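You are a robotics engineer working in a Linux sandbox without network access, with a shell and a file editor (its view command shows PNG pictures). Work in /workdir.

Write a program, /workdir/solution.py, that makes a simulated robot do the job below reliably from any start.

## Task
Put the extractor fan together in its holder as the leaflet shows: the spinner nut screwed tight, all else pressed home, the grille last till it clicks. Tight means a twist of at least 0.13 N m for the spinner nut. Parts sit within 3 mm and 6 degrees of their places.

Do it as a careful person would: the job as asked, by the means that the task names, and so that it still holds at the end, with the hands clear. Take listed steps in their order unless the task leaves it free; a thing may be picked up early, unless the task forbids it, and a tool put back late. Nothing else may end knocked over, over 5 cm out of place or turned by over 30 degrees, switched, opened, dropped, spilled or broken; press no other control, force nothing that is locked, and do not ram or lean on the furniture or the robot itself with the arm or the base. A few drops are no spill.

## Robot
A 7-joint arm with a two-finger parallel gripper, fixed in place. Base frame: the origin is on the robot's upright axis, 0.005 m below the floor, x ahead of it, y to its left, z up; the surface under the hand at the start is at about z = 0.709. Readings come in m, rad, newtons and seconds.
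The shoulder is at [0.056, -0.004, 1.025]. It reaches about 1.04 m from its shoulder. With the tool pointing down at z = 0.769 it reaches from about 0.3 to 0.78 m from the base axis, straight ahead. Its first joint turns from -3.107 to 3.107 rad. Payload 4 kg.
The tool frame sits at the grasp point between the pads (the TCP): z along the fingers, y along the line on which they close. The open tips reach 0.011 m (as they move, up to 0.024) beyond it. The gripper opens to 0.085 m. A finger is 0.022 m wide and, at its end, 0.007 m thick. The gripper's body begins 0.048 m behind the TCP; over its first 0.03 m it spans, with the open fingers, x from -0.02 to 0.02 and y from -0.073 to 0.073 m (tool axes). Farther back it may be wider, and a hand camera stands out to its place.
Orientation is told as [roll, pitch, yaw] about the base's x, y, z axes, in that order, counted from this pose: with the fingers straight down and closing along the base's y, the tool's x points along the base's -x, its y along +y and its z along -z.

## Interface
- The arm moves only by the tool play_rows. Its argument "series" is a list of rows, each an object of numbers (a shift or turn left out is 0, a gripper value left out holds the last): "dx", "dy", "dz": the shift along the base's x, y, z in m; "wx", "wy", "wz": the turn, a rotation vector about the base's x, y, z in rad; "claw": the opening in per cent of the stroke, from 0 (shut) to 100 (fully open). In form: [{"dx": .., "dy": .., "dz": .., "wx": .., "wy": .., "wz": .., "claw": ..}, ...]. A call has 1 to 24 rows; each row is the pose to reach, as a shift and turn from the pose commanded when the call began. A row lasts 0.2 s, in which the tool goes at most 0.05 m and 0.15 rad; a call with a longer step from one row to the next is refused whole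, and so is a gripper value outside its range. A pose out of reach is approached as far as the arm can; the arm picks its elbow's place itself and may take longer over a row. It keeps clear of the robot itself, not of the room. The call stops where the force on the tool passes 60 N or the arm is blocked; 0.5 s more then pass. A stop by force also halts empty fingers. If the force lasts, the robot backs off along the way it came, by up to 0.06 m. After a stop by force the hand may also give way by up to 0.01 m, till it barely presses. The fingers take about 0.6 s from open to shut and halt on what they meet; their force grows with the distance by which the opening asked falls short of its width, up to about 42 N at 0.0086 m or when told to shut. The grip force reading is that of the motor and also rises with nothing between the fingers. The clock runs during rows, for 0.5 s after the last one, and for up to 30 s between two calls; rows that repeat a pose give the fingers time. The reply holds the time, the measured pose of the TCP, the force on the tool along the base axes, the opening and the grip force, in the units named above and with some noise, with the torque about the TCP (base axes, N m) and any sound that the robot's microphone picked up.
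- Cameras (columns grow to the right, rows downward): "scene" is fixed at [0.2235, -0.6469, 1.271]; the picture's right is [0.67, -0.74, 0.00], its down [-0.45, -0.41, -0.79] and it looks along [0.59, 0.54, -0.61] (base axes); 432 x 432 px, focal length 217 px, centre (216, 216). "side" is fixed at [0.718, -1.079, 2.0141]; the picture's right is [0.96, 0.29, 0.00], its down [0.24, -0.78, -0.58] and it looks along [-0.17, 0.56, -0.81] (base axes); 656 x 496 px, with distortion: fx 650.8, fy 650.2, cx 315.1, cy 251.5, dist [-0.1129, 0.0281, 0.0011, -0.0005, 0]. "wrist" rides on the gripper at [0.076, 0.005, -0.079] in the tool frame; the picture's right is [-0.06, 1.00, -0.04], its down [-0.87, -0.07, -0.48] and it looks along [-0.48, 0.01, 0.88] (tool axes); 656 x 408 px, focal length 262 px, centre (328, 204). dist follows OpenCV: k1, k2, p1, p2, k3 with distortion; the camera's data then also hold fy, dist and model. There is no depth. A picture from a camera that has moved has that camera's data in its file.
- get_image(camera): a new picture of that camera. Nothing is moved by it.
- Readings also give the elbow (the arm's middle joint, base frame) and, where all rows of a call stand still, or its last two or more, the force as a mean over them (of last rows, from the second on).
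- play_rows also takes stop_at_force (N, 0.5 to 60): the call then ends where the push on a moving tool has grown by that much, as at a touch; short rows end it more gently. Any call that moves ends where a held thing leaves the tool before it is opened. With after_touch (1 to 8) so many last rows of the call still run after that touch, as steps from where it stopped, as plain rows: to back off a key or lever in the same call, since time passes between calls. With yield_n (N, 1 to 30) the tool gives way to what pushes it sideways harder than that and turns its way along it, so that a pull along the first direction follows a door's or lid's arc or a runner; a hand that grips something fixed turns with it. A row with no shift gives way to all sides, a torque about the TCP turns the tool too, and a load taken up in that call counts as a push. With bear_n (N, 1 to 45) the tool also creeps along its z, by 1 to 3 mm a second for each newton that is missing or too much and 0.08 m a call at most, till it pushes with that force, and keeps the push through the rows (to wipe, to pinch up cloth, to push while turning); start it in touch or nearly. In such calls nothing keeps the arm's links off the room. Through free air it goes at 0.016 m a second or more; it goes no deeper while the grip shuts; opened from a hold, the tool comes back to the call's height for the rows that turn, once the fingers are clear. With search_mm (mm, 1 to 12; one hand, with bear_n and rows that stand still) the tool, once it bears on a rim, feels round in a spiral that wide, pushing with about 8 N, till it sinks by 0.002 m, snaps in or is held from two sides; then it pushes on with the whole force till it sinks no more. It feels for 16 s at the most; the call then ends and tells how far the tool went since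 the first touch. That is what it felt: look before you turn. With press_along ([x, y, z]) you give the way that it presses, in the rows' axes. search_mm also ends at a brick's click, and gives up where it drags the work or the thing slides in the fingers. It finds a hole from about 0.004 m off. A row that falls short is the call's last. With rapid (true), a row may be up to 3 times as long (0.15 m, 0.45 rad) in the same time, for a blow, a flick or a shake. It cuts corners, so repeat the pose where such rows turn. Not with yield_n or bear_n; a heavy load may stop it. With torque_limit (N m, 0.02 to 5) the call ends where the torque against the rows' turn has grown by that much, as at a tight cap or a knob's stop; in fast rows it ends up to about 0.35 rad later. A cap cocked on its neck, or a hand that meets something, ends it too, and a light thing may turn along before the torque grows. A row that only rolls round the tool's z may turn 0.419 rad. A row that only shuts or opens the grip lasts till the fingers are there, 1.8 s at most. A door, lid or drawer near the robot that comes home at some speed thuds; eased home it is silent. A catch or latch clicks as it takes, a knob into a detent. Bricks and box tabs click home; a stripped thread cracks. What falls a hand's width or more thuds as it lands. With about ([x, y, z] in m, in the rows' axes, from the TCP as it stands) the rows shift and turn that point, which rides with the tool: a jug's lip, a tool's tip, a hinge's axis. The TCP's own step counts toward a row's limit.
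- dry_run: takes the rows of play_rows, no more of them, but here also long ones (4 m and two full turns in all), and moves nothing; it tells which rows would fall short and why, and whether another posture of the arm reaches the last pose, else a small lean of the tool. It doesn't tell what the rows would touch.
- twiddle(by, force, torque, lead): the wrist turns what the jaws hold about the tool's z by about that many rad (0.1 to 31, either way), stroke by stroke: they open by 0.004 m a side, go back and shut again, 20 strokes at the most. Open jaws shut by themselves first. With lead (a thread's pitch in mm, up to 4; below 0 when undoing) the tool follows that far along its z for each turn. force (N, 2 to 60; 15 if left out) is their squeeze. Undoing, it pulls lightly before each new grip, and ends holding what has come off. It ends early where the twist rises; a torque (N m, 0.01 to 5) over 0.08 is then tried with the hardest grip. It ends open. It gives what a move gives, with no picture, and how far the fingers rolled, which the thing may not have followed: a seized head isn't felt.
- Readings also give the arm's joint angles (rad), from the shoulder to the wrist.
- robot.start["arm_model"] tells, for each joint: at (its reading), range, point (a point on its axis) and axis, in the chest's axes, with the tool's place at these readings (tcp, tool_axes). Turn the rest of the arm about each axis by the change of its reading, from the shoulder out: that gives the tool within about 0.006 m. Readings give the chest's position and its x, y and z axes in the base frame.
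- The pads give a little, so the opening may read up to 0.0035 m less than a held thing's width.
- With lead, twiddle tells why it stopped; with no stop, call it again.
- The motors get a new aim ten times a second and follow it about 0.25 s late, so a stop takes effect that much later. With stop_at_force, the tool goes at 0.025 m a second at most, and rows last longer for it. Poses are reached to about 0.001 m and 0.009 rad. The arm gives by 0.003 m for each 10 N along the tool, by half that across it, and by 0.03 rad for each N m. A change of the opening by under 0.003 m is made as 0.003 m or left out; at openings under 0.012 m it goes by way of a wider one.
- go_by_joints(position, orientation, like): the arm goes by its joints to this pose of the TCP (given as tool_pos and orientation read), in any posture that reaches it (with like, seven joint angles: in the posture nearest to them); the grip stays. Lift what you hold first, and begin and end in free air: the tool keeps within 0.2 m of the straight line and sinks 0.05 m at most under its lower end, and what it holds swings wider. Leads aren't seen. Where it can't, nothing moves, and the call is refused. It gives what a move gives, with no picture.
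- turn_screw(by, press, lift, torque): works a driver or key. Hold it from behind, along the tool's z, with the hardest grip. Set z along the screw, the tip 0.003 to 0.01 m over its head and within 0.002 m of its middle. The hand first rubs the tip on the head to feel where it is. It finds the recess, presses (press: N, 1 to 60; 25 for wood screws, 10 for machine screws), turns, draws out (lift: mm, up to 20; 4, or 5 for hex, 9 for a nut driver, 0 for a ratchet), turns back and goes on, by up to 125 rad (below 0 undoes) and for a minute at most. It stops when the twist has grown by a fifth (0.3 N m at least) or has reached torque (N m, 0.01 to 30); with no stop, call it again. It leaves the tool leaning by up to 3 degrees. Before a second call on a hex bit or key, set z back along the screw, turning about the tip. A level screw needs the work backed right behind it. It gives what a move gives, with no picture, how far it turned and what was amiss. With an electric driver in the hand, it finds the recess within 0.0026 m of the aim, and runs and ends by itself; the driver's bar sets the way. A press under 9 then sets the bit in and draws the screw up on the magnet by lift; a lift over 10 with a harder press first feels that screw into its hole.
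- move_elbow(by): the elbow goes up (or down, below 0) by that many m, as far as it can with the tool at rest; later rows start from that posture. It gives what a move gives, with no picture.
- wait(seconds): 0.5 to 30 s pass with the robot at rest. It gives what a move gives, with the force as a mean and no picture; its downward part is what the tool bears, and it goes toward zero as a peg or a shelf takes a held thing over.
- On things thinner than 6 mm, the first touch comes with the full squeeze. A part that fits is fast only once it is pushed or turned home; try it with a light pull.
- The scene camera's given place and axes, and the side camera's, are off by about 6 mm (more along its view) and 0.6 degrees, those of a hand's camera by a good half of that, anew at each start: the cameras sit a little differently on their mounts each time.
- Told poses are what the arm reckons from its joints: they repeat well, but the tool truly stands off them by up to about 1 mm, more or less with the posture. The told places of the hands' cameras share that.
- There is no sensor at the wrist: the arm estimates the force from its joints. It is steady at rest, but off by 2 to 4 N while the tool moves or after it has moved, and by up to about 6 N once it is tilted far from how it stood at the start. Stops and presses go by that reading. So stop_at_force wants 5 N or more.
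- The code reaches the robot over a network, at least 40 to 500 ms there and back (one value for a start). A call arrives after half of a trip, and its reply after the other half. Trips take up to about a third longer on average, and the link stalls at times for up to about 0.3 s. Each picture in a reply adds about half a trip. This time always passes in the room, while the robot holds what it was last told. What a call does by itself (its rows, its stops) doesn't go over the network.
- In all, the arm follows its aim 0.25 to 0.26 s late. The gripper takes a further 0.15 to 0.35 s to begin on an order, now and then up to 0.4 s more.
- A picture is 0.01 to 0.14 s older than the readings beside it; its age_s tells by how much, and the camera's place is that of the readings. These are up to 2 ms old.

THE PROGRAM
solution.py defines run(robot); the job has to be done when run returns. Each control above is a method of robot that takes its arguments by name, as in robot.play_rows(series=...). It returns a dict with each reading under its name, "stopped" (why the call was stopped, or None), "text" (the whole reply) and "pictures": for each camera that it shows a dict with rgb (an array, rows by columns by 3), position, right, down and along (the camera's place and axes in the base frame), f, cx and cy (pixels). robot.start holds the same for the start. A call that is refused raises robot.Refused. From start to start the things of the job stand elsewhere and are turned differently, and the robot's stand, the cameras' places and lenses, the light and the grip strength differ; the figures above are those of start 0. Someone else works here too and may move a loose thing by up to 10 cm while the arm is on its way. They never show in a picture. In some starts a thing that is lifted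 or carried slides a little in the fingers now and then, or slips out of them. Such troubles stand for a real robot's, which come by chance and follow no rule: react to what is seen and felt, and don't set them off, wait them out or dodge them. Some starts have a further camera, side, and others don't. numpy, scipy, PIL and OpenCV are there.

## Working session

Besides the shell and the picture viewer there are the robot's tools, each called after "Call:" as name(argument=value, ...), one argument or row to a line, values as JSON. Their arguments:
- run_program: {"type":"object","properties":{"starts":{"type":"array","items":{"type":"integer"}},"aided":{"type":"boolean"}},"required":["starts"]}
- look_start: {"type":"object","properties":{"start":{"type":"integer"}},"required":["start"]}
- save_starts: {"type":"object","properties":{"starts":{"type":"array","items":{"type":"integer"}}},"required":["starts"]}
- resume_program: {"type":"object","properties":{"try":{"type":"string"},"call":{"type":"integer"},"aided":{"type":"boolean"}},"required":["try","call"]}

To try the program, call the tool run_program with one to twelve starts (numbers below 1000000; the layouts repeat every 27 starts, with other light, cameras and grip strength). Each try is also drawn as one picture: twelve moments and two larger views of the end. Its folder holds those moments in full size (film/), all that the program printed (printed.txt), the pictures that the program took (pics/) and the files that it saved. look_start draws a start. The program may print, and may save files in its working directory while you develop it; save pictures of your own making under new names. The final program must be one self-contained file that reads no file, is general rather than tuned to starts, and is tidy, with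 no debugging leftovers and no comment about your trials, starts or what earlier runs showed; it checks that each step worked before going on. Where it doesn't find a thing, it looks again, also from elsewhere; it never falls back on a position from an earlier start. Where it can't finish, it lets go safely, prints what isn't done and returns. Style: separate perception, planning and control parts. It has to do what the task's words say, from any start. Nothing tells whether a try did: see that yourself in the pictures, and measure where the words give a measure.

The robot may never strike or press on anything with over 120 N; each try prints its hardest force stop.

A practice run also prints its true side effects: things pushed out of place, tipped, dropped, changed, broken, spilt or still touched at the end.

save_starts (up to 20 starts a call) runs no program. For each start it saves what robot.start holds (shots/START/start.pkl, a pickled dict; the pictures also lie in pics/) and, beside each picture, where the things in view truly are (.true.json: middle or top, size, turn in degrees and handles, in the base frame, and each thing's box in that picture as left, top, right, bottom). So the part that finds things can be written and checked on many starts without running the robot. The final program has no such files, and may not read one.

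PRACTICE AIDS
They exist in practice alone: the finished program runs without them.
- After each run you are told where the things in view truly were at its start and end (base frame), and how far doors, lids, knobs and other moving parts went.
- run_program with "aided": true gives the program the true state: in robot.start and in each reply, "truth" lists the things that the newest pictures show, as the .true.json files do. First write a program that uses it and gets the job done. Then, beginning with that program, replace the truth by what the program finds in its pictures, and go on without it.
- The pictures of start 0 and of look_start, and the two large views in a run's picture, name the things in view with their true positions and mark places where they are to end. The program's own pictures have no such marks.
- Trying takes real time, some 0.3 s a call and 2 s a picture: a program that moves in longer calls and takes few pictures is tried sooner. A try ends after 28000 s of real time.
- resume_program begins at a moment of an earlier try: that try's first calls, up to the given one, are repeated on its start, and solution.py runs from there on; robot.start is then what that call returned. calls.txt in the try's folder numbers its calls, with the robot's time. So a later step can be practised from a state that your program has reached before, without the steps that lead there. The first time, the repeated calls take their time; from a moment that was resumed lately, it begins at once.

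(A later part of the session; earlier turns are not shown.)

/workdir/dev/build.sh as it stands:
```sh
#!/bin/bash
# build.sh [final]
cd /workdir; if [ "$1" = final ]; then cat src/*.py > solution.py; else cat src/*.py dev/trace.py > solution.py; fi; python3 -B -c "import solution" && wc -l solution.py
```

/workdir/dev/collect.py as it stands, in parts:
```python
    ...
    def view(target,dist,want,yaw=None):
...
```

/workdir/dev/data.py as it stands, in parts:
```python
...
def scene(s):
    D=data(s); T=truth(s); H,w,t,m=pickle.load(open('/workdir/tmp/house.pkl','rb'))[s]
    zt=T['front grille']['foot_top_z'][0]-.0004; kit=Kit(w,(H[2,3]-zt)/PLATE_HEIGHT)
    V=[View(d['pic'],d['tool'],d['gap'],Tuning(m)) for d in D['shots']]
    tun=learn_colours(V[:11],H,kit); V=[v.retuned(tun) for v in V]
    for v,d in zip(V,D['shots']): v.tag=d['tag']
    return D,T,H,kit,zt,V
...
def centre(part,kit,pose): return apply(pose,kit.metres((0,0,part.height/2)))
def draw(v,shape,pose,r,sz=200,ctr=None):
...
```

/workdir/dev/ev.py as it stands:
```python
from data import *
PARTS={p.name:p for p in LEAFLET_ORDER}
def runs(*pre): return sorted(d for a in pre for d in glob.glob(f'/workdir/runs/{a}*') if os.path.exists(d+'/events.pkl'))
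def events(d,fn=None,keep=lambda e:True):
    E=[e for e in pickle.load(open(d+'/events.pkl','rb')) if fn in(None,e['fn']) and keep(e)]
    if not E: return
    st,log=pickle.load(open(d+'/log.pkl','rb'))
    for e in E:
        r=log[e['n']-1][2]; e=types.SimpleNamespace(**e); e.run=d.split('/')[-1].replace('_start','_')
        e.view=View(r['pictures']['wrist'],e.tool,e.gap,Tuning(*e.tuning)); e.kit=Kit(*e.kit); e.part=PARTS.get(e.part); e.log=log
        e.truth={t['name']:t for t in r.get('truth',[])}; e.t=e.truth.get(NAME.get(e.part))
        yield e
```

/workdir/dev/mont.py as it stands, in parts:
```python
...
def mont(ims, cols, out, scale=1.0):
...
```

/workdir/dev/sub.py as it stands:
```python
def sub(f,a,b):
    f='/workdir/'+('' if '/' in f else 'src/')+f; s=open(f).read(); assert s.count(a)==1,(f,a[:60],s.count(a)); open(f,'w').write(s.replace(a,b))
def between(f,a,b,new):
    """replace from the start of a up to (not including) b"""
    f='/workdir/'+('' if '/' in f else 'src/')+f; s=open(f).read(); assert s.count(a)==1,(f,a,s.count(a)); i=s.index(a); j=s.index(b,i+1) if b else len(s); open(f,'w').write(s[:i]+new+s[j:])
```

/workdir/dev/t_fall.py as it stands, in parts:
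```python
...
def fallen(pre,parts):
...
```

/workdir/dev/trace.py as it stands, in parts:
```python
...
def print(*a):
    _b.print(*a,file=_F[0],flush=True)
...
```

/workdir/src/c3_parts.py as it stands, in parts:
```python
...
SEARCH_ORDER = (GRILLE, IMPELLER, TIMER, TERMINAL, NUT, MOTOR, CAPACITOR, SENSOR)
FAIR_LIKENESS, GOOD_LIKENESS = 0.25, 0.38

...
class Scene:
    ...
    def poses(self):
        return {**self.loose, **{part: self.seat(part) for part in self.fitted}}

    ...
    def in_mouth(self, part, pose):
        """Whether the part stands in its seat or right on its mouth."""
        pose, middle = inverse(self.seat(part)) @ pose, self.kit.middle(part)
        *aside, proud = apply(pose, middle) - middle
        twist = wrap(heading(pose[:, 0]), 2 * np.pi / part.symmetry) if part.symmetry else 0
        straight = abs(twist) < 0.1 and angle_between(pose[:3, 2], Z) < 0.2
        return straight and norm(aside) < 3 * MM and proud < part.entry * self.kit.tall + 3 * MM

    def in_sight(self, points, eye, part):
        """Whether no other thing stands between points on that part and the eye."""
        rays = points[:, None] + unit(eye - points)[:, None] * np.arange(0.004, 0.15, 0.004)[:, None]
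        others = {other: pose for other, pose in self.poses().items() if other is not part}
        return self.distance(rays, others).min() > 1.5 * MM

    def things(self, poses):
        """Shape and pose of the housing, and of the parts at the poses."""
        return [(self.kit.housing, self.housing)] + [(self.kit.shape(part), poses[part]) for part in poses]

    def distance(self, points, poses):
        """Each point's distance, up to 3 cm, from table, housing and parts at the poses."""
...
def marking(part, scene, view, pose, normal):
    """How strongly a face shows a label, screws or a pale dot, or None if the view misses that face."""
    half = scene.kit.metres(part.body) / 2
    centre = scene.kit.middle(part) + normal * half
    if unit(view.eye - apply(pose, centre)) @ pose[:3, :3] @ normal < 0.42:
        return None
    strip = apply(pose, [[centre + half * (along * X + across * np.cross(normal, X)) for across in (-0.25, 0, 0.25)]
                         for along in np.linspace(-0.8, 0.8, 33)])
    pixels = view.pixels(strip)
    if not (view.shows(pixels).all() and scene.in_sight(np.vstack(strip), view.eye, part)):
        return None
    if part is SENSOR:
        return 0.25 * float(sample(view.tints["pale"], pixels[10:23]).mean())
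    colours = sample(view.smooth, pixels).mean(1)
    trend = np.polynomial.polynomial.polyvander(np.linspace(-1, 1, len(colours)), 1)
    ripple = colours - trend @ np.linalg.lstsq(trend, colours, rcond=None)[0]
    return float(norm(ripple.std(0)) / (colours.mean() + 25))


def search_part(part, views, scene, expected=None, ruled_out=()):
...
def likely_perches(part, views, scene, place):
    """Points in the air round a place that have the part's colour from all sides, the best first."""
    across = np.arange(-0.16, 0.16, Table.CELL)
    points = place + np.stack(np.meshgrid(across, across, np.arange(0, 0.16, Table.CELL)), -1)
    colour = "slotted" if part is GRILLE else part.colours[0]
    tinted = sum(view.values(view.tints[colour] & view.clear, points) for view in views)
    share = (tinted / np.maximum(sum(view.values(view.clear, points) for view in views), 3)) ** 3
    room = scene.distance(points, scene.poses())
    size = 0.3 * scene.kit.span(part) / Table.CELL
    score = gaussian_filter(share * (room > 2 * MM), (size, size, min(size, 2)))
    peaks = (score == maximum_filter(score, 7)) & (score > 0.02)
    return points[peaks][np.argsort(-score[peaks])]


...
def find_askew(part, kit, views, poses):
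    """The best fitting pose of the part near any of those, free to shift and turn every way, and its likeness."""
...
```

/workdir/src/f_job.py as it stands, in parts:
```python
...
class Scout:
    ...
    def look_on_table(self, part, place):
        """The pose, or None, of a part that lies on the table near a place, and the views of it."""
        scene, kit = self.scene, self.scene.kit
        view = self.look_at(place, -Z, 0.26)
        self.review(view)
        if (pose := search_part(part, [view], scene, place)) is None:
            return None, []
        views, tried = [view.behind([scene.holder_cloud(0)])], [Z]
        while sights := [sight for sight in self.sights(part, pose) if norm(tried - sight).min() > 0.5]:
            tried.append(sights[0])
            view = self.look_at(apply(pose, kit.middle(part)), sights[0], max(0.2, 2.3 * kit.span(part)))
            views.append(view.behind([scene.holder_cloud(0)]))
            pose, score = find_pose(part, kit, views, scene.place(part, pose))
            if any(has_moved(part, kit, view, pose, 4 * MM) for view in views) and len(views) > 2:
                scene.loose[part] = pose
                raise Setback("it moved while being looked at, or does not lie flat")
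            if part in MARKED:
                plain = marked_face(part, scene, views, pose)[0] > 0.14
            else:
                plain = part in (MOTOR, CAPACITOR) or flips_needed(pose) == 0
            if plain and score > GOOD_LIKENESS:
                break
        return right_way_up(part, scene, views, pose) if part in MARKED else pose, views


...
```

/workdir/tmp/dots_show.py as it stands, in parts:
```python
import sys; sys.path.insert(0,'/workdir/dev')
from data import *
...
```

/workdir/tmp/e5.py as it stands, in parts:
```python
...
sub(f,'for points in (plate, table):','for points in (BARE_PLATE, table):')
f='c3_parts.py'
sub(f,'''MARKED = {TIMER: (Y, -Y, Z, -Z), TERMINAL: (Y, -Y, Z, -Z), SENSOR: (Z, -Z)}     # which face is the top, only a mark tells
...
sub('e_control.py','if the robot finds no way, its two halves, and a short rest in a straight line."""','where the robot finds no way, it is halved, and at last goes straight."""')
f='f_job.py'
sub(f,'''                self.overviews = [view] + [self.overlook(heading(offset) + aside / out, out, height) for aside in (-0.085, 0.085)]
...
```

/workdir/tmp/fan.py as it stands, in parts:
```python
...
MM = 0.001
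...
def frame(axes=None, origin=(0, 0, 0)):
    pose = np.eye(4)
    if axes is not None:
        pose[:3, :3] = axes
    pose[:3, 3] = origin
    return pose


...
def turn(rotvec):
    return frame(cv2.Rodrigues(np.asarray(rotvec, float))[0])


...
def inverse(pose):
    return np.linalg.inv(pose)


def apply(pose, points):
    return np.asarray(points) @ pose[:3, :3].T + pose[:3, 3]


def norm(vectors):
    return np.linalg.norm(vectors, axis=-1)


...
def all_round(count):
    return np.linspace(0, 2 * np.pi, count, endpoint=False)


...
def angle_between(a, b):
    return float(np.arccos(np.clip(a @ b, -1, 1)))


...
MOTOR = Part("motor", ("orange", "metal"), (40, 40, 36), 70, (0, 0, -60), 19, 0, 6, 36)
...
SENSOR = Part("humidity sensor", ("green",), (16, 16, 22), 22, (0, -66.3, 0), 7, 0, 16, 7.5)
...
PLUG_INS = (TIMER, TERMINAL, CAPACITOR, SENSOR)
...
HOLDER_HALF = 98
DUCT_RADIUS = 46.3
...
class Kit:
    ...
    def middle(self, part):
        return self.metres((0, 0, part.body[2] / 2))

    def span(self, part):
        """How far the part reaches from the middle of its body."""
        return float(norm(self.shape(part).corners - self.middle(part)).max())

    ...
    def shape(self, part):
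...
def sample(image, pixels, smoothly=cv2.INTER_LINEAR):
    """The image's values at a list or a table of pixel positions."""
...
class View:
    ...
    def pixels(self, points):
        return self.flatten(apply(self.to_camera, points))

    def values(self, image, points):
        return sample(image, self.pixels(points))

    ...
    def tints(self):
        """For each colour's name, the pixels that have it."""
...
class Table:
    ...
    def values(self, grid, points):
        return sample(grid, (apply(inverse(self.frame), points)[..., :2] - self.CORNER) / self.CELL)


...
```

View /workdir/tmp/a.png

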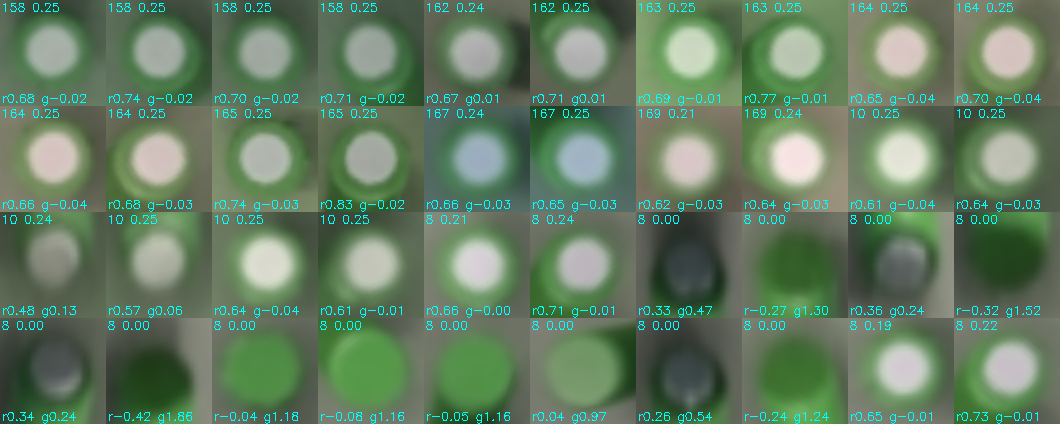

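```bash
cd /workdir && export OMP_NUM_THREADS=1 OPENBLAS_NUM_THREADS=1 && cat > tmp/e6.py <<'E'
import sys; sys.path.insert(0,'/workdir/dev')
from sub import *
f='c3_parts.py'
sub(f,'''    if part is SENSOR:
        return 0.25 * float(sample(view.tints["pale"], pixels[10:23]).mean())
    colours = sample(view.smooth, pixels).mean(1)
''','''    colours = sample(view.smooth, pixels).mean(1)
    if part is SENSOR:
        ring = apply(pose, [centre + 0.78 * half * turn(Z * angle)[:3, 0] for angle in all_round(24)])
        dot_red, ring_red = colours[10:23, 0].mean(), np.median(view.values(view.smooth, ring)[:, 0])
        return 0.4 * float(np.log((dot_red + 6) / (ring_red + 6)))
''')
between(f,'        straight = abs(twist) < 0.1','    def in_sight(','''        leeway = 2 if part in PLUG_INS and proud < 4 * MM else 1        # a socket of its own colour blurs its pose
        straight = abs(twist) < 0.1 * leeway and angle_between(pose[:3, 2], Z) < 0.2 * leeway
        return straight and norm(aside) < 3 * MM * leeway and proud < part.entry * self.kit.tall + 3 * MM

''')
sub(f,'FAIR_LIKENESS, GOOD_LIKENESS = 0.25, 0.38','FAIR_LIKENESS, SURE_LIKENESS, GOOD_LIKENESS = 0.25, 0.32, 0.38')
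sub('f_job.py','''                break
        return right_way_up''','''                break
        if score < SURE_LIKENESS:
            return None, []
        return right_way_up''')
between(f,'    tinted = sum(view.values(view.tints[colour] & view.clear, points)','    room = scene.distance(points, scene.poses())','''    sights = [view.values(view.clear, points) * ~scene.under_holder(points, view.eye) for view in views]
    tinted = sum(view.values(view.tints[colour], points) * seen for view, seen in zip(views, sights))
    share = (tinted / np.maximum(sum(sights), 2.5)) ** 3
''')
sub(f,'''    def things(self, poses):''','''    def under_holder(self, points, eye):
        """Whether the top of the holder and the housing hides each point from the eye."""
        points, eye = apply(inverse(self.housing), points), apply(inverse(self.housing), eye)
        crossing = (points + (eye - points) * points[..., 2:] / (points[..., 2:] - eye[2])) / self.kit.wide
        return (points[..., 2] < 0) & (norm(crossing) > DUCT_RADIUS) & (np.abs(crossing).max(-1) < HOLDER_HALF)

    def things(self, poses):''')
E
cat > dev/t_perch.py <<'E'
from t_fall import *
out=[]
for e in fallen(sys.argv[1:],'mot imp spi tim ter cap hum gri'):
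    c=apply(inverse(e.housing),e.c)
    if np.abs(c[:2]).max()<.13 and norm((e.c-e.pose)[:2])<.15:
        d=norm(likely_perches(e.part,e.V,e.scene,e.pose)[:9]-e.c); k=np.flatnonzero(d<.012+.25*e.kit.span(e.part))
        out.append(f"{e.part.name[:3]}{k[0] if len(k) else '-'}")
print(*out)
E
python3 dev/t_perch.py 022 028; python3 tmp/e6.py && bash dev/build.sh && python3 dev/t_perch.py 022 028; head -12 dev/data.py
```

```text
mot0 mot- mot- imp0 tim0 ter0 hum0 gri0 gri0 mot- imp0 imp0 ter0 gri0 imp0 hum0 gri0 imp0 tim0 ter0 spi0 spi0 hum0 hum0 gri0 spi0 spi0 tim0 tim0 ter0 ter0 cap1 gri0 gri0 mot0 spi0 ter0 gri0 mot- spi0 tim0 ter0 gri0 gri0 mot- imp0 imp0 imp0 imp0 imp0 mot0 spi0 tim0 cap4 cap2 cap4 imp0 spi0 spi0 spi0 spi0 spi0 cap0 imp0 tim0 tim0 ter0 cap1 cap2 hum0 hum0 hum0 hum0 hum0 gri0
2118 solution.py
mot0 mot- mot- imp0 tim0 ter0 hum0 gri0 gri0 mot- imp0 imp0 ter0 gri0 imp0 hum0 gri0 imp0 tim0 ter0 spi0 spi0 hum0 hum0 gri0 spi0 spi0 tim0 tim0 ter0 ter0 cap1 gri0 gri0 mot0 spi0 ter0 gri0 mot- spi0 tim0 ter0 gri0 gri0 mot- imp0 imp0 imp0 imp0 imp0 mot0 spi0 tim0 cap4 cap2 cap4 imp0 spi0 spi0 spi0 spi0 spi0 cap0 imp0 tim0 tim0 ter0 cap1 cap2 hum0 hum0 hum0 hum0 hum0 gri0
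from load import *
import glob,time
from truth import truth
SETS=[s for s in range(108,135) if s!=132]
def data(s): return pickle.load(open(sorted(glob.glob(f'/workdir/runs/01[123]_start{s}/shots.pkl'))[-1],'rb'))
NAME={MOTOR:'fan motor',IMPELLER:'impeller',NUT:'spinner nut',TIMER:'timer module',TERMINAL:'terminal block',CAPACITOR:'capacitor',SENSOR:'humidity sensor',GRILLE:'front grille'}
def label(im,t):
    im=np.ascontiguousarray(im); cv2.putText(im,str(t),(3,16),0,0.55,(0,255,255),2); return im
def scene(s):
    D=data(s); T=truth(s); H,w,t,m=pickle.load(open('/workdir/tmp/house.pkl','rb'))[s]
    zt=T['front grille']['foot_top_z'][0]-.0004; kit=Kit(w,(H[2,3]-zt)/PLATE_HEIGHT)
    V=[View(d['pic'],d['tool'],d['gap'],Tuning(m)) for d in D['shots']]
```

```bash
cd /workdir && export OMP_NUM_THREADS=1 OPENBLAS_NUM_THREADS=1 && cat > tmp/e7.py <<'E'
import sys; sys.path.insert(0,'/workdir/dev')
from sub import *
f='c3_parts.py'
between(f,'    sights = [view.values(view.clear, points) *','    room = scene.distance(points, scene.poses())','''    tinted = sum(view.values(view.tints[colour] & view.clear, points) for view in views)
    share = (tinted / np.maximum(sum(view.values(view.clear, points) for view in views), 3)) ** 3
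''')
between(f,'    def under_holder(','    def things(','')
E
python3 tmp/e7.py; bash dev/build.sh; cat > tmp/fd.py <<'E'
import sys; sys.path.insert(0,'/workdir/dev')
from t_fall import *
ims=[]
for e in fallen(['028_start12','028_start9'],'mot cap imp'):
    if (e.run,e.views[-1][0]) not in (('028_12',104),('028_9',538),('028_12',303)): continue
    A=Rotation.from_quat(np.random.default_rng(0).normal(size=(300,4))).as_matrix()
    P=likely_perches(e.part,e.V,e.scene,e.pose)[:3]; print(e.run,np.round(apply(inverse(e.housing),P)/MM).tolist(),np.round(apply(inverse(e.housing),e.c)/MM))
    c=e.c-.017*Z*(e.part is MOTOR)
    pose,score=find_askew(e.part,e.kit,e.V,[frame(a,c-a@e.kit.middle(e.part)) for a in A])
    print(score,norm(centre(e.part,e.kit,pose)-e.c),57.3*angle_between(pose[:3,2],Z),e.scene.distance(apply(pose,e.kit.shape(e.part).corners),e.scene.poses()).min())
    ims+=[draw(v,e.kit.shape(e.part),pose,.06,220,e.c) for v in e.V]
mont(ims,4,'/workdir/tmp/a.png')
E
python3 tmp/fd.py
```

```text
2111 solution.py
028_12 [[-75.0, -1.0, 14.0]] [ 25. -17. -10.]
0.6173609380349342 0.034650414740383134 175.56865626545286 -0.01174365444254677
028_12 [[23.0, -1.0, -6.0], [-221.0, 5.0, 10.0], [85.0, 142.0, 50.0]] [26.  5. -7.]
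0.3910639495108899 0.0007535593028849447 75.02628269676973 -0.0005411988024349862
028_9 [[24.0, -85.0, 91.0], [29.0, 12.0, 7.0], [-31.0, 228.0, 27.0]] [32. 10. -8.]
0.24754559113524394 0.009837685718193878 45.755071667017056 -0.003704617827231499
```

View /workdir/tmp/a.png

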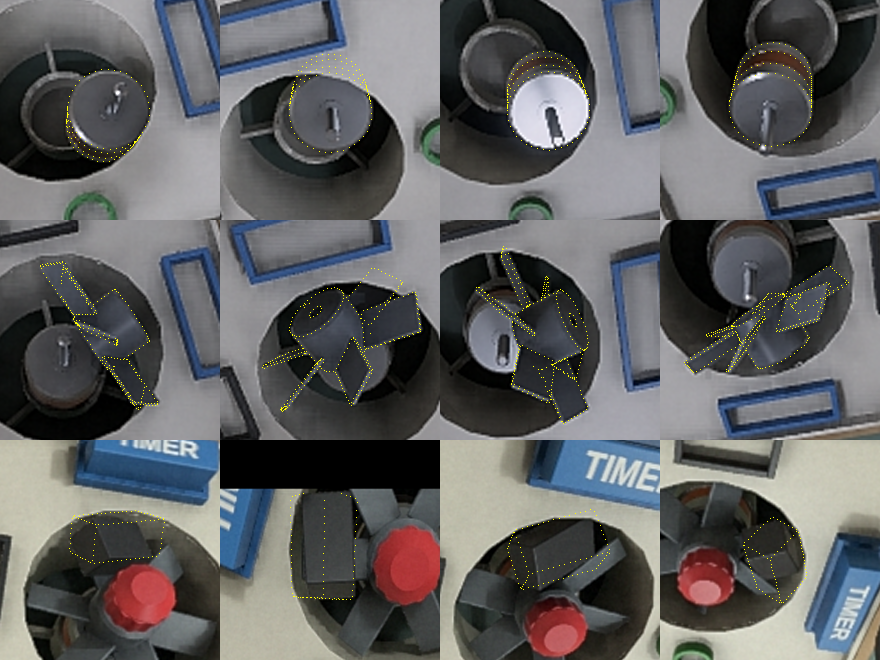

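```bash
cd /workdir && wc -l src/*.py && cat dev/build.sh && ls runs 2>/dev/null | tail -5; ls | head -50
```

```text
   225 src/a_head.py
   270 src/b_models.py
   206 src/c1_view.py
   111 src/c2_housing.py
   366 src/c3_parts.py
   262 src/d_planning.py
   145 src/e_control.py
   457 src/f_job.py
  2042 total
#!/bin/bash
# build.sh [final]
cd /workdir; if [ "$1" = final ]; then cat src/*.py > solution.py; else cat src/*.py dev/trace.py > solution.py; fi; python3 -B -c "import solution" && wc -l solution.py
028_start11
028_start12
028_start13
028_start8
028_start9
dev
pics
runs
shots
solution.py
src
start0
tmp
```

```bash
cd /workdir && cat src/f_job.py
```

```text
# ======================================================================================
# The job
# ======================================================================================

TRIES = 16      # how often a part may be taken up
# The hand's spin and pitch, and the camera's distance, for the views that measure the housing.
CLOSE_VIEWS = ((-2.2, 0, 0.19), (-1.1, 0.5, 0.14), (0, 0, 0.15), (1.1, -0.1, 0.19), (2.2, 0.4, 0.14))


def slanted(towards, angle):
    """A line of sight that leans from straight down towards a level direction."""
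    return np.sin(angle) * unit(towards * [1, 1, 0]) - np.cos(angle) * Z


class Scout:
    """Moves the camera about, and keeps the scene up to date."""

    def __init__(self, arm):
        self.arm, self.tuning = arm, Tuning()
        self.scene = self.planner = None
        self.overviews = []

    def look(self):
        return View(self.arm.picture(), self.arm.pose, self.arm.gap, self.tuning)

    def travel(self, target, load=None):
        self.arm.swing(self.planner.way(self.arm.joints, target, self.arm.gap, load), target)

    def look_at(self, target, direction, distance, yaws=None):
        self.travel(self.planner.viewpoint(target, direction, distance, self.arm.joints, yaws))
        return self.look()

    def retuned(self, views):
        return [view.retuned(self.tuning) for view in views]

    def rebuild(self, housing, kit, error=np.eye(4)):
        """Set the scene up anew for a pose and scale of the housing and a further error of the camera."""
        self.tuning = Tuning(self.tuning.mount @ error)
        self.tuning = learn_colours(self.retuned(self.overviews), housing, kit)
        self.overviews = self.retuned(self.overviews)
        table = Table(housing, housing[2, 3] - PLATE_HEIGHT * kit.tall, map(copy, self.overviews))
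        self.scene = Scene(kit, housing, table)
        self.planner = Planner(self.arm.kinematics, self.scene, self.arm.camera[:3, 3])

    def overlook(self, azimuth, radius, height):
        """Look down from there, or from as far out as the arm easily gets."""
        kinematics = self.arm.kinematics
        column = shift([*kinematics.shoulder[:2], height]) @ turn(Z * azimuth)
        for out in np.arange(radius, 0.3, -0.02):
            pose = column @ shift(out * X) @ tool_axes(np.pi, 0.4)
            if (posture := kinematics.posture(pose)) is not None:
                with suppress(Setback):
                    self.arm.swing(kinematics.route(self.arm.joints, posture), pose)
                break
        return self.look()

    def find_housing(self, height):
        """Sweep round at that height until the housing shows, then place it from two sides."""
        level = height - 0.28
        sweeps = (-0.3, -1.0, 0.4, 1.1), (1.5, 0.75, 0.05, -0.65, -1.5)
        for azimuths, radius in itertools.product(sweeps, (0.47, 0.37, 0.55)):
            for azimuth in azimuths:
                view = self.overlook(azimuth, radius, height)
                if (pixels := spot_housing(view, level)) is None:
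                    continue
                offset = view.on_level(pixels, level).mean(0) - self.arm.kinematics.shoulder
                out = np.clip(norm(offset[:2]) - 0.09, 0.35, 0.55)
                sides = [self.overlook(heading(offset) + aside / out, out, height) for aside in (-0.085, 0.085)]
                self.overviews = [view, *sides]
                if found := triangulate_housing(self.overviews, level):
                    housing, wide, error = found
                    return self.rebuild(housing, Kit(wide, wide), error)
        raise Setback("the housing is nowhere to be seen")

    def survey(self, depth=-0.09):
        """Views of the table from end to end."""
        table = self.scene.table
        return [self.look_at(apply(table.frame, (x, depth, 0)), -Z, 0.38) for x in (-0.44, -0.22, 0, 0.22, 0.44)]

    def touch(self, point, margin):
        """The height of the surface at about that point, as the shut fingertips feel it."""
        arm = self.arm
        yaws = arm.kinematics.azimuth(point) + np.pi + np.array([0, 0.7, -0.7, 1.5, -1.5])
        pose = self.planner.poke(point, 0, yaws)
        above = lifted(pose, self.planner.travel_level - point[2])
        self.travel(above)
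        arm.move_to(lifted(pose, margin))
        met = arm.feel_down(2 * margin)
        height = point[2] + arm.height - pose[2, 3]
        arm.move_to(above)
        if not met:
            raise Setback("the fingertips met no surface")
        return height

    def measure_workplace(self, height):
        """Find housing, table and camera error from views all round, and the heights by touch."""
        self.find_housing(height)
        self.overviews += self.survey()
        self.rebuild(self.scene.housing, self.scene.kit)
        middle, close = self.scene.housing[:3, 3], self.overviews[:3]
        for spin, pitch, distance in CLOSE_VIEWS:
            yaw = self.arm.kinematics.azimuth(middle) + np.pi + spin
            close.append(self.look_at(middle, tool_axes(yaw, pitch)[:3, :3] @ SIGHT, distance, [yaw]))
        if not (found := triangulate_housing(self.retuned(close), middle[2])):
            raise Setback("the housing is not where it seemed to be")
        housing, wide, error = found
        self.rebuild(housing, Kit(wide, wide), error)

        def fit(level_spread, tall_spread):
            scene = self.scene
            self.rebuild(*calibrate(self.retuned(close), scene.housing, scene.kit, level_spread, tall_spread))

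        fit(5 * MM, 0.1)
        housing, kit = self.scene.housing, self.scene.kit
        self.arm.set_gap(0)
        plate = self.touch(apply(housing, kit.metres((50, -55, 0))), 0.008)
        table = self.touch(self.planner.barest_spot(), 0.025)
        self.rebuild(lifted(housing, plate - housing[2, 3]), Kit(kit.wide, (plate - table) / PLATE_HEIGHT))
        fit(0.001 * MM, 0.00001)
        views = self.retuned(self.overviews[3:])
        for part in SEARCH_ORDER:
            self.search(part, views)
        self.scene.map_backdrop()

    def explore(self):
        """Get to know the workplace, from another height after a setback."""
        for height in self.arm.height + np.array([0.02, 0.07, 0.0]):
            try:
                return self.measure_workplace(height)
            except Setback as setback:
                print(f"workplace: {setback}")
                self.arm.set_gap(FULL_GAP)
                self.arm.move_by(max(0.0, height - self.arm.height) * Z)
                self.tuning = Tuning()
        raise Impasse("the housing could not be made out")

    def search(self, part, views, ruled_out=()):
        """Note where the views show a part on the table, if they do."""
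        if (pose := search_part(part, views, self.scene, ruled_out=ruled_out)) is not None:
            self.scene.loose[part] = pose

    def review(self, view):
        """Follow the loose parts that the view shows to be no longer where they were."""
        scene, view = self.scene, view.behind([self.scene.holder_cloud(0)])
        for part, pose in scene.loose.items():
            if has_moved(part, scene.kit, view, pose, 8 * MM):
                found = search_part(part, [view], scene, scene.place(part, pose))
                scene.loose[part] = pose if found is None else found

    def guesses(self, part):
        """Poses at which to look for a part: where it was, then by turns on the table and on larger things."""
        scene, tried = self.scene, []
        perches = None, scene.housing, scene.loose.get(GRILLE), scene.housing
        for depth, perch in zip((None, -0.14, 0, -0.2), perches):
            if depth is not None:
                self.search(part, self.survey(depth), ruled_out=tried[1:])
            if part in scene.loose:
                tried.append(scene.place(part, scene.loose[part]))
                yield scene.loose.pop(part)
            if perch is not None:
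                yield lifted(perch, 0.01)

    def inspect(self, part):
        """Find out exactly how the part lies. Returns the views of it."""
        scene = self.scene
        self.arm.set_gap(FULL_GAP)
        for pose in self.guesses(part):
            if not scene.on_table(part, pose):
                pose, views = self.look_all_round(part, scene.place(part, pose))
            if pose is not None and scene.on_table(part, pose):
                pose, views = self.look_on_table(part, scene.place(part, pose))
            if pose is not None:
                scene.loose[part] = pose
                return views
        raise Impasse(f"the {part.name} is nowhere to be seen")

    def look_all_round(self, part, place):
        """The pose, or None, of a part that fell near a place, and the views of it."""
        scene = self.scene
        target = np.array([*place[:2], scene.housing[2, 3] + 0.01])
        sides = [turn(Z * (heading(self.arm.pose[:, 0]) + k * np.pi / 2))[:3, 0] for k in range(4)]
        views = [self.look_at(target, slanted(side, 0.45), 0.17 + 1.2 * scene.kit.span(part)) for side in sides]
        return search_fallen(part, views, scene, place), views

    def sights(self, part, pose):
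        """Lines of sight along which to make sure how a part lies: at faces that may be marked, then all round."""
        place = pose[:3, 3]
        inwards = heading(self.scene.housing[:3, 3] - place + 0.2 * (place - self.arm.kinematics.shoulder))
        faces = [pose[:3, :3] @ normal for normal in MARKED.get(part, ())]
        return ([slanted(face, 0.75) for face in faces if abs(face[2]) < 0.5]
                + [slanted(turn(Z * (inwards + aside))[:3, 0], 0.55) for aside in (0, 2.1, -2.1)])

    def look_on_table(self, part, place):
        """The pose, or None, of a part that lies on the table near a place, and the views of it."""
        scene, kit = self.scene, self.scene.kit
        view = self.look_at(place, -Z, 0.26)
        self.review(view)
        if (pose := search_part(part, [view], scene, place)) is None:
            return None, []
        views, tried = [view.behind([scene.holder_cloud(0)])], [Z]
        while sights := [sight for sight in self.sights(part, pose) if norm(tried - sight).min() > 0.5]:
            tried.append(sights[0])
            view = self.look_at(apply(pose, kit.middle(part)), sights[0], max(0.2, 2.3 * kit.span(part)))
            views.append(view.behind([scene.holder_cloud(0)]))
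            pose, score = find_pose(part, kit, views, scene.place(part, pose))
            if any(has_moved(part, kit, view, pose, 4 * MM) for view in views) and len(views) > 2:
                scene.loose[part] = pose
                raise Setback("it moved while being looked at, or does not lie flat")
            if part in MARKED:
                plain = marked_face(part, scene, views, pose)[0] > 0.14
            else:
                plain = part in (MOTOR, CAPACITOR) or flips_needed(pose) == 0
            if plain and score > GOOD_LIKENESS:
                break
        if score < SURE_LIKENESS:
            return None, []
        return right_way_up(part, scene, views, pose) if part in MARKED else pose, views


class Fitter:
    """Takes the parts, stands them up where needed, and fits them."""

    def __init__(self, arm, scout):
        self.arm, self.scout, self.scene, self.planner = arm, scout, scout.scene, scout.planner
        self.kit = self.scene.kit
        self.gripped = None     # the part's pose in the tool frame when it was taken ...
        self.held = None        # ... and when it was last seen, or None if the hand is empty

    def install(self, part):
        """Bring the part home. After a setback look at it again; if it keeps eluding the hand, search anew."""
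        scene, move, presses, misses = self.scene, None, 0, 0
        for _ in range(TRIES):
            try:
                views = self.scout.inspect(part)
                if scene.in_mouth(part, scene.loose[part]) and (part is NUT or presses < 2):
                    presses += 1
                    return self.fit_in_place(part)
                move = self.planner.next_move(part)
                self.take_hold(part, move, views)
                self.arm.move_by(HOVER * Z, step=0.015)
                if move.mounts:
                    return self.mount(part, move)
                self.put_down(part, move.target)
            except Setback as setback:
                print(f"{part.name}: {setback}")
                misses = misses + 1 if self.held is None else 0
                self.let_go(part, move)
                if misses % 3 == 2:
                    scene.forget(part)
        raise Impasse(f"the {part.name} could not be fitted")

    def take_hold(self, part, move, views=()):
        """Come down round the part, after a last look at it, and shut the fingers."""
        arm, scene = self.arm, self.scene
        pose = scene.loose[part]
        arm.set_gap(move.opening)
        self.scout.travel(lifted(pose @ move.approach, HOVER))
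        if scene.on_table(part, pose):
            view = self.scout.look().behind([scene.holder_cloud(0)])
            if has_moved(part, self.kit, view, pose, 3 * MM):
                raise Setback("it is no longer where it was")
            pose, _ = refine_pose(part, self.kit, [*views, view], pose)
        tool = pose @ move.approach
        try:
            arm.move_to(tool, step=0.005, stop_at_force=10)
            arm.expect_at(tool, 3 * MM)
            arm.grip(move.width)
        except Setback:
            self.planner.failed_grips.append(tool)
            if arm.gap < 2 * MM:
                scene.forget(part)
            raise
        del scene.loose[part]
        self.held = shift(apply(inverse(arm.pose), tool[:3, 3]) * [1, 0, 1]) @ inverse(move.hold)
        if move.mounts:
            self.held = track_held(part, self.kit, self.scout.look(), self.held, on_table=True)
        self.gripped = self.held

    def carry(self, part, target, rise):
        """Bring the part over the target pose, and see how it sits in the fingers there. Returns the view."""
        load = apply(self.held, self.kit.shape(part).edges[0][::3])
        self.scout.travel(lifted(target @ inverse(self.held), rise), load)
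        view = self.scout.look()
        self.held = track_held(part, self.kit, view, self.gripped)
        return view

    def put_down(self, part, target):
        arm = self.arm
        self.carry(part, target, HOVER)
        arm.move_to(lifted(target @ inverse(self.held), 0.03), step=0.015)
        if not arm.feel_down(0.022, force=8, step=0.005):
            arm.feel_down(0.0085)
        self.scene.loose[part] = target
        self.release(0.014, HOVER)

    def release(self, play, rise):
        self.held = None
        self.arm.set_gap(self.arm.gap + play)
        self.arm.move_by(rise * Z, step=0.02)

    def let_go(self, part, move):
        """Get the hand empty and clear after a setback, and note where to look for the part."""
        arm, scene = self.arm, self.scene
        if arm.held_gap:
            with suppress(Setback):
                arm.move_by(self.headroom(part) * Z, step=0.015)
                targets = self.planner.set_downs(part, move.target, inverse(self.held), move.width, arm.pose)
                if (target := next(targets, None)) is not None:
                    self.put_down(part, target)
        if arm.held_gap:
            arm.held_gap = None
            arm.feel_down(arm.height - scene.table.level, force=8, step=0.005)
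        if self.held is not None:
            scene.loose[part] = arm.pose @ self.held
        self.release(0.007, self.headroom(part))
        scene.doubt(part)

    def headroom(self, part):
        """How far the hand has to rise to be clear of the fan with that part in it."""
        top = self.scene.seat(part)[2, 3] + part.height * self.kit.tall
        return max(0.0, max(self.planner.travel_level, top + 0.01) + 0.03 - self.arm.height)

    def mount(self, part, move):
        arm, scene = self.arm, self.scene
        seat = inverse(scene.housing) @ move.target
        for _ in range(3):
            home = self.line_up(part, seat)
            arm.sounds.clear()
            if self.screw_on(home) if part is NUT else self.push_in(part, home):
                break
            arm.move_by(0.015 * Z, step=0.005)
        else:
            raise Setback("it did not find its way in")
        scene.loose[part] = scene.seat(part)
        self.release(0.007, self.headroom(part))
        self.finish(part, arm.heard_snap())

    def fit_in_place(self, part):
        """Bring home a part that stands in the mouth of its seat."""
        if part is NUT:
            seat, loose = self.scene.seat(NUT), self.scene.loose
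            loose[NUT] = lifted(seat, max(0.0, loose[NUT][2, 3] - seat[2, 3]))
            move = self.planner.next_move(NUT)
            self.take_hold(NUT, move)
            self.screw_on(seat @ move.hold)
            self.release(0.007, self.headroom(NUT))
        self.finish(part, snapped=False)

    def line_up(self, part, seat):
        """Hold the part just over the mouth of its seat. Returns the tool's pose for when it is home."""
        arm, scene, planner = self.arm, self.scene, self.planner
        target = scene.housing @ seat
        view = self.carry(part, target, planner.travel_level - target[2, 3])
        if part is not GRILLE:
            scene.housing = track_housing(scene, view, [apply(arm.pose @ self.held, self.kit.shape(part).corners)])
        home = scene.housing @ seat @ inverse(self.held)
        askew = norm(self.held[:2, 3]) > 1.5 * MM or angle_between(self.held[:3, 2], -Z) > 0.05
        in_reach = arm.kinematics.slack(home) > -4 * MM
        has_room = planner.hand_fits(lifted(home, 1.5 * MM), arm.gap, scene.poses())
        if (part is NUT and askew) or not (in_reach and has_room):
            raise Setback("it has slid too far in the fingers")
        above = lifted(home, part.entry * self.kit.tall + 4 * MM)
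        arm.move_to(above, step=0.012)
        arm.settle_at(above)
        arm.expect_at(above)
        return home

    def push_in(self, part, home):
        """Feel the part into its seat and press it home. Tells whether it found its way in."""
        arm, unloaded = self.arm, self.arm.force
        mouth = home[2, 3] + part.entry * self.kit.tall
        inside = home[2, 3] + 3.5 * MM if part is GRILLE else mouth - 2 * MM    # the grille can rock on a rim

        def goes_in(trial_force):
            """A tight seat yields a little to the trial force, a rim does not."""
            arm.press_down(7, unloaded)
            first = arm.height
            arm.press_down(trial_force, unloaded)
            if arm.height < max(first - 0.5 * MM, inside):
                arm.press_hard(unloaded)
            last = arm.height
            arm.ease_off(unloaded)
            return arm.heard_snap() or last < inside

        arm.feel_down(arm.height - home[2, 3] + MM, force=7)
        if (part is not GRILLE or arm.height < inside) and goes_in(21):
            return True
        arm.feel_round(12, 4)
        arm.ease_off(unloaded)
        return arm.heard_snap() or (norm((arm.pose - home)[:2, 3]) < 6 * MM and goes_in(30))

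    def screw_on(self, home):
        """Spin the nut down its thread, and tighten it with a last firm stroke."""
        arm = self.arm
        arm.feel_down(arm.height - home[2, 3] + MM)
        arm.held_gap = None
        for _ in range(6):
            arm.call("twiddle", by=25, force=20, torque=0.2, lead=THREAD_PITCH)
            if arm.stopped:
                break
        if abs(arm.height - home[2, 3]) > 6 * MM:
            raise Setback("it did not run down its thread")
        arm.move_to(shift(home[:3, 3]) @ tool_axes(heading(-arm.pose[:, 0])))
        arm.grip(NUT.hold_width * self.kit.wide)
        arm.held_gap = None
        if not arm.move_by(rotvec=-0.9 * Z, turn_step=0.04, torque_limit=0.45):
            raise Setback("it did not get tight")
        return True

    def finish(self, part, snapped):
        """Make sure that a part in its seat is home, and note it as fitted."""
        self.scene.loose[part] = self.scene.seat(part)
        if not snapped:
            self.press_on_top(part)
        del self.scene.loose[part]
        self.scene.fitted.append(part)

    def press_on_top(self, part):
        """Press a part home with the fingertips, and check how high it stands then."""
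        arm = self.arm
        gap = 0.012 if part is IMPELLER else 0.0
        top = apply(self.scene.seat(part), self.kit.metres((0, 0, part.height)))
        pose = self.planner.poke(top, gap, (heading(-arm.pose[:, 0]), arm.kinematics.azimuth(top) + np.pi))
        rise = part.entry * self.kit.tall + 8 * MM
        arm.sounds.clear()
        arm.set_gap(gap)
        self.scout.travel(lifted(pose, max(rise, self.planner.travel_level - top[2])))
        arm.move_to(lifted(pose, rise), step=0.012)
        unloaded = arm.force
        arm.feel_down(rise + 6 * MM)
        if part is not NUT:
            arm.press_hard(unloaded)
        proud = arm.height - pose[2, 3]
        arm.ease_off(unloaded)
        arm.move_by(self.headroom(part) * Z, step=0.02)
        if proud < -4 * MM:
            self.scene.forget(part)
            raise Setback("its seat is empty")
        if abs(proud) > 2 * MM and not arm.heard_snap():
            raise Setback(f"its top is {proud / MM:.1f} mm off")


def run(robot):
    arm = Arm(robot)
    scout = Scout(arm)
    try:
        scout.explore()
        fitter = Fitter(arm, scout)
        for part in LEAFLET_ORDER:
            fitter.install(part)
        arm.move_by(0.05 * Z)
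    except (Impasse, Setback) as reason:
        fitted = scout.scene.fitted if scout.scene else []
        missing = ", ".join(part.name for part in LEAFLET_ORDER if part not in fitted)
        print(f"Stopped, as {reason}. Not fitted: {missing}")
    else:
        print("The fan is assembled.")
```

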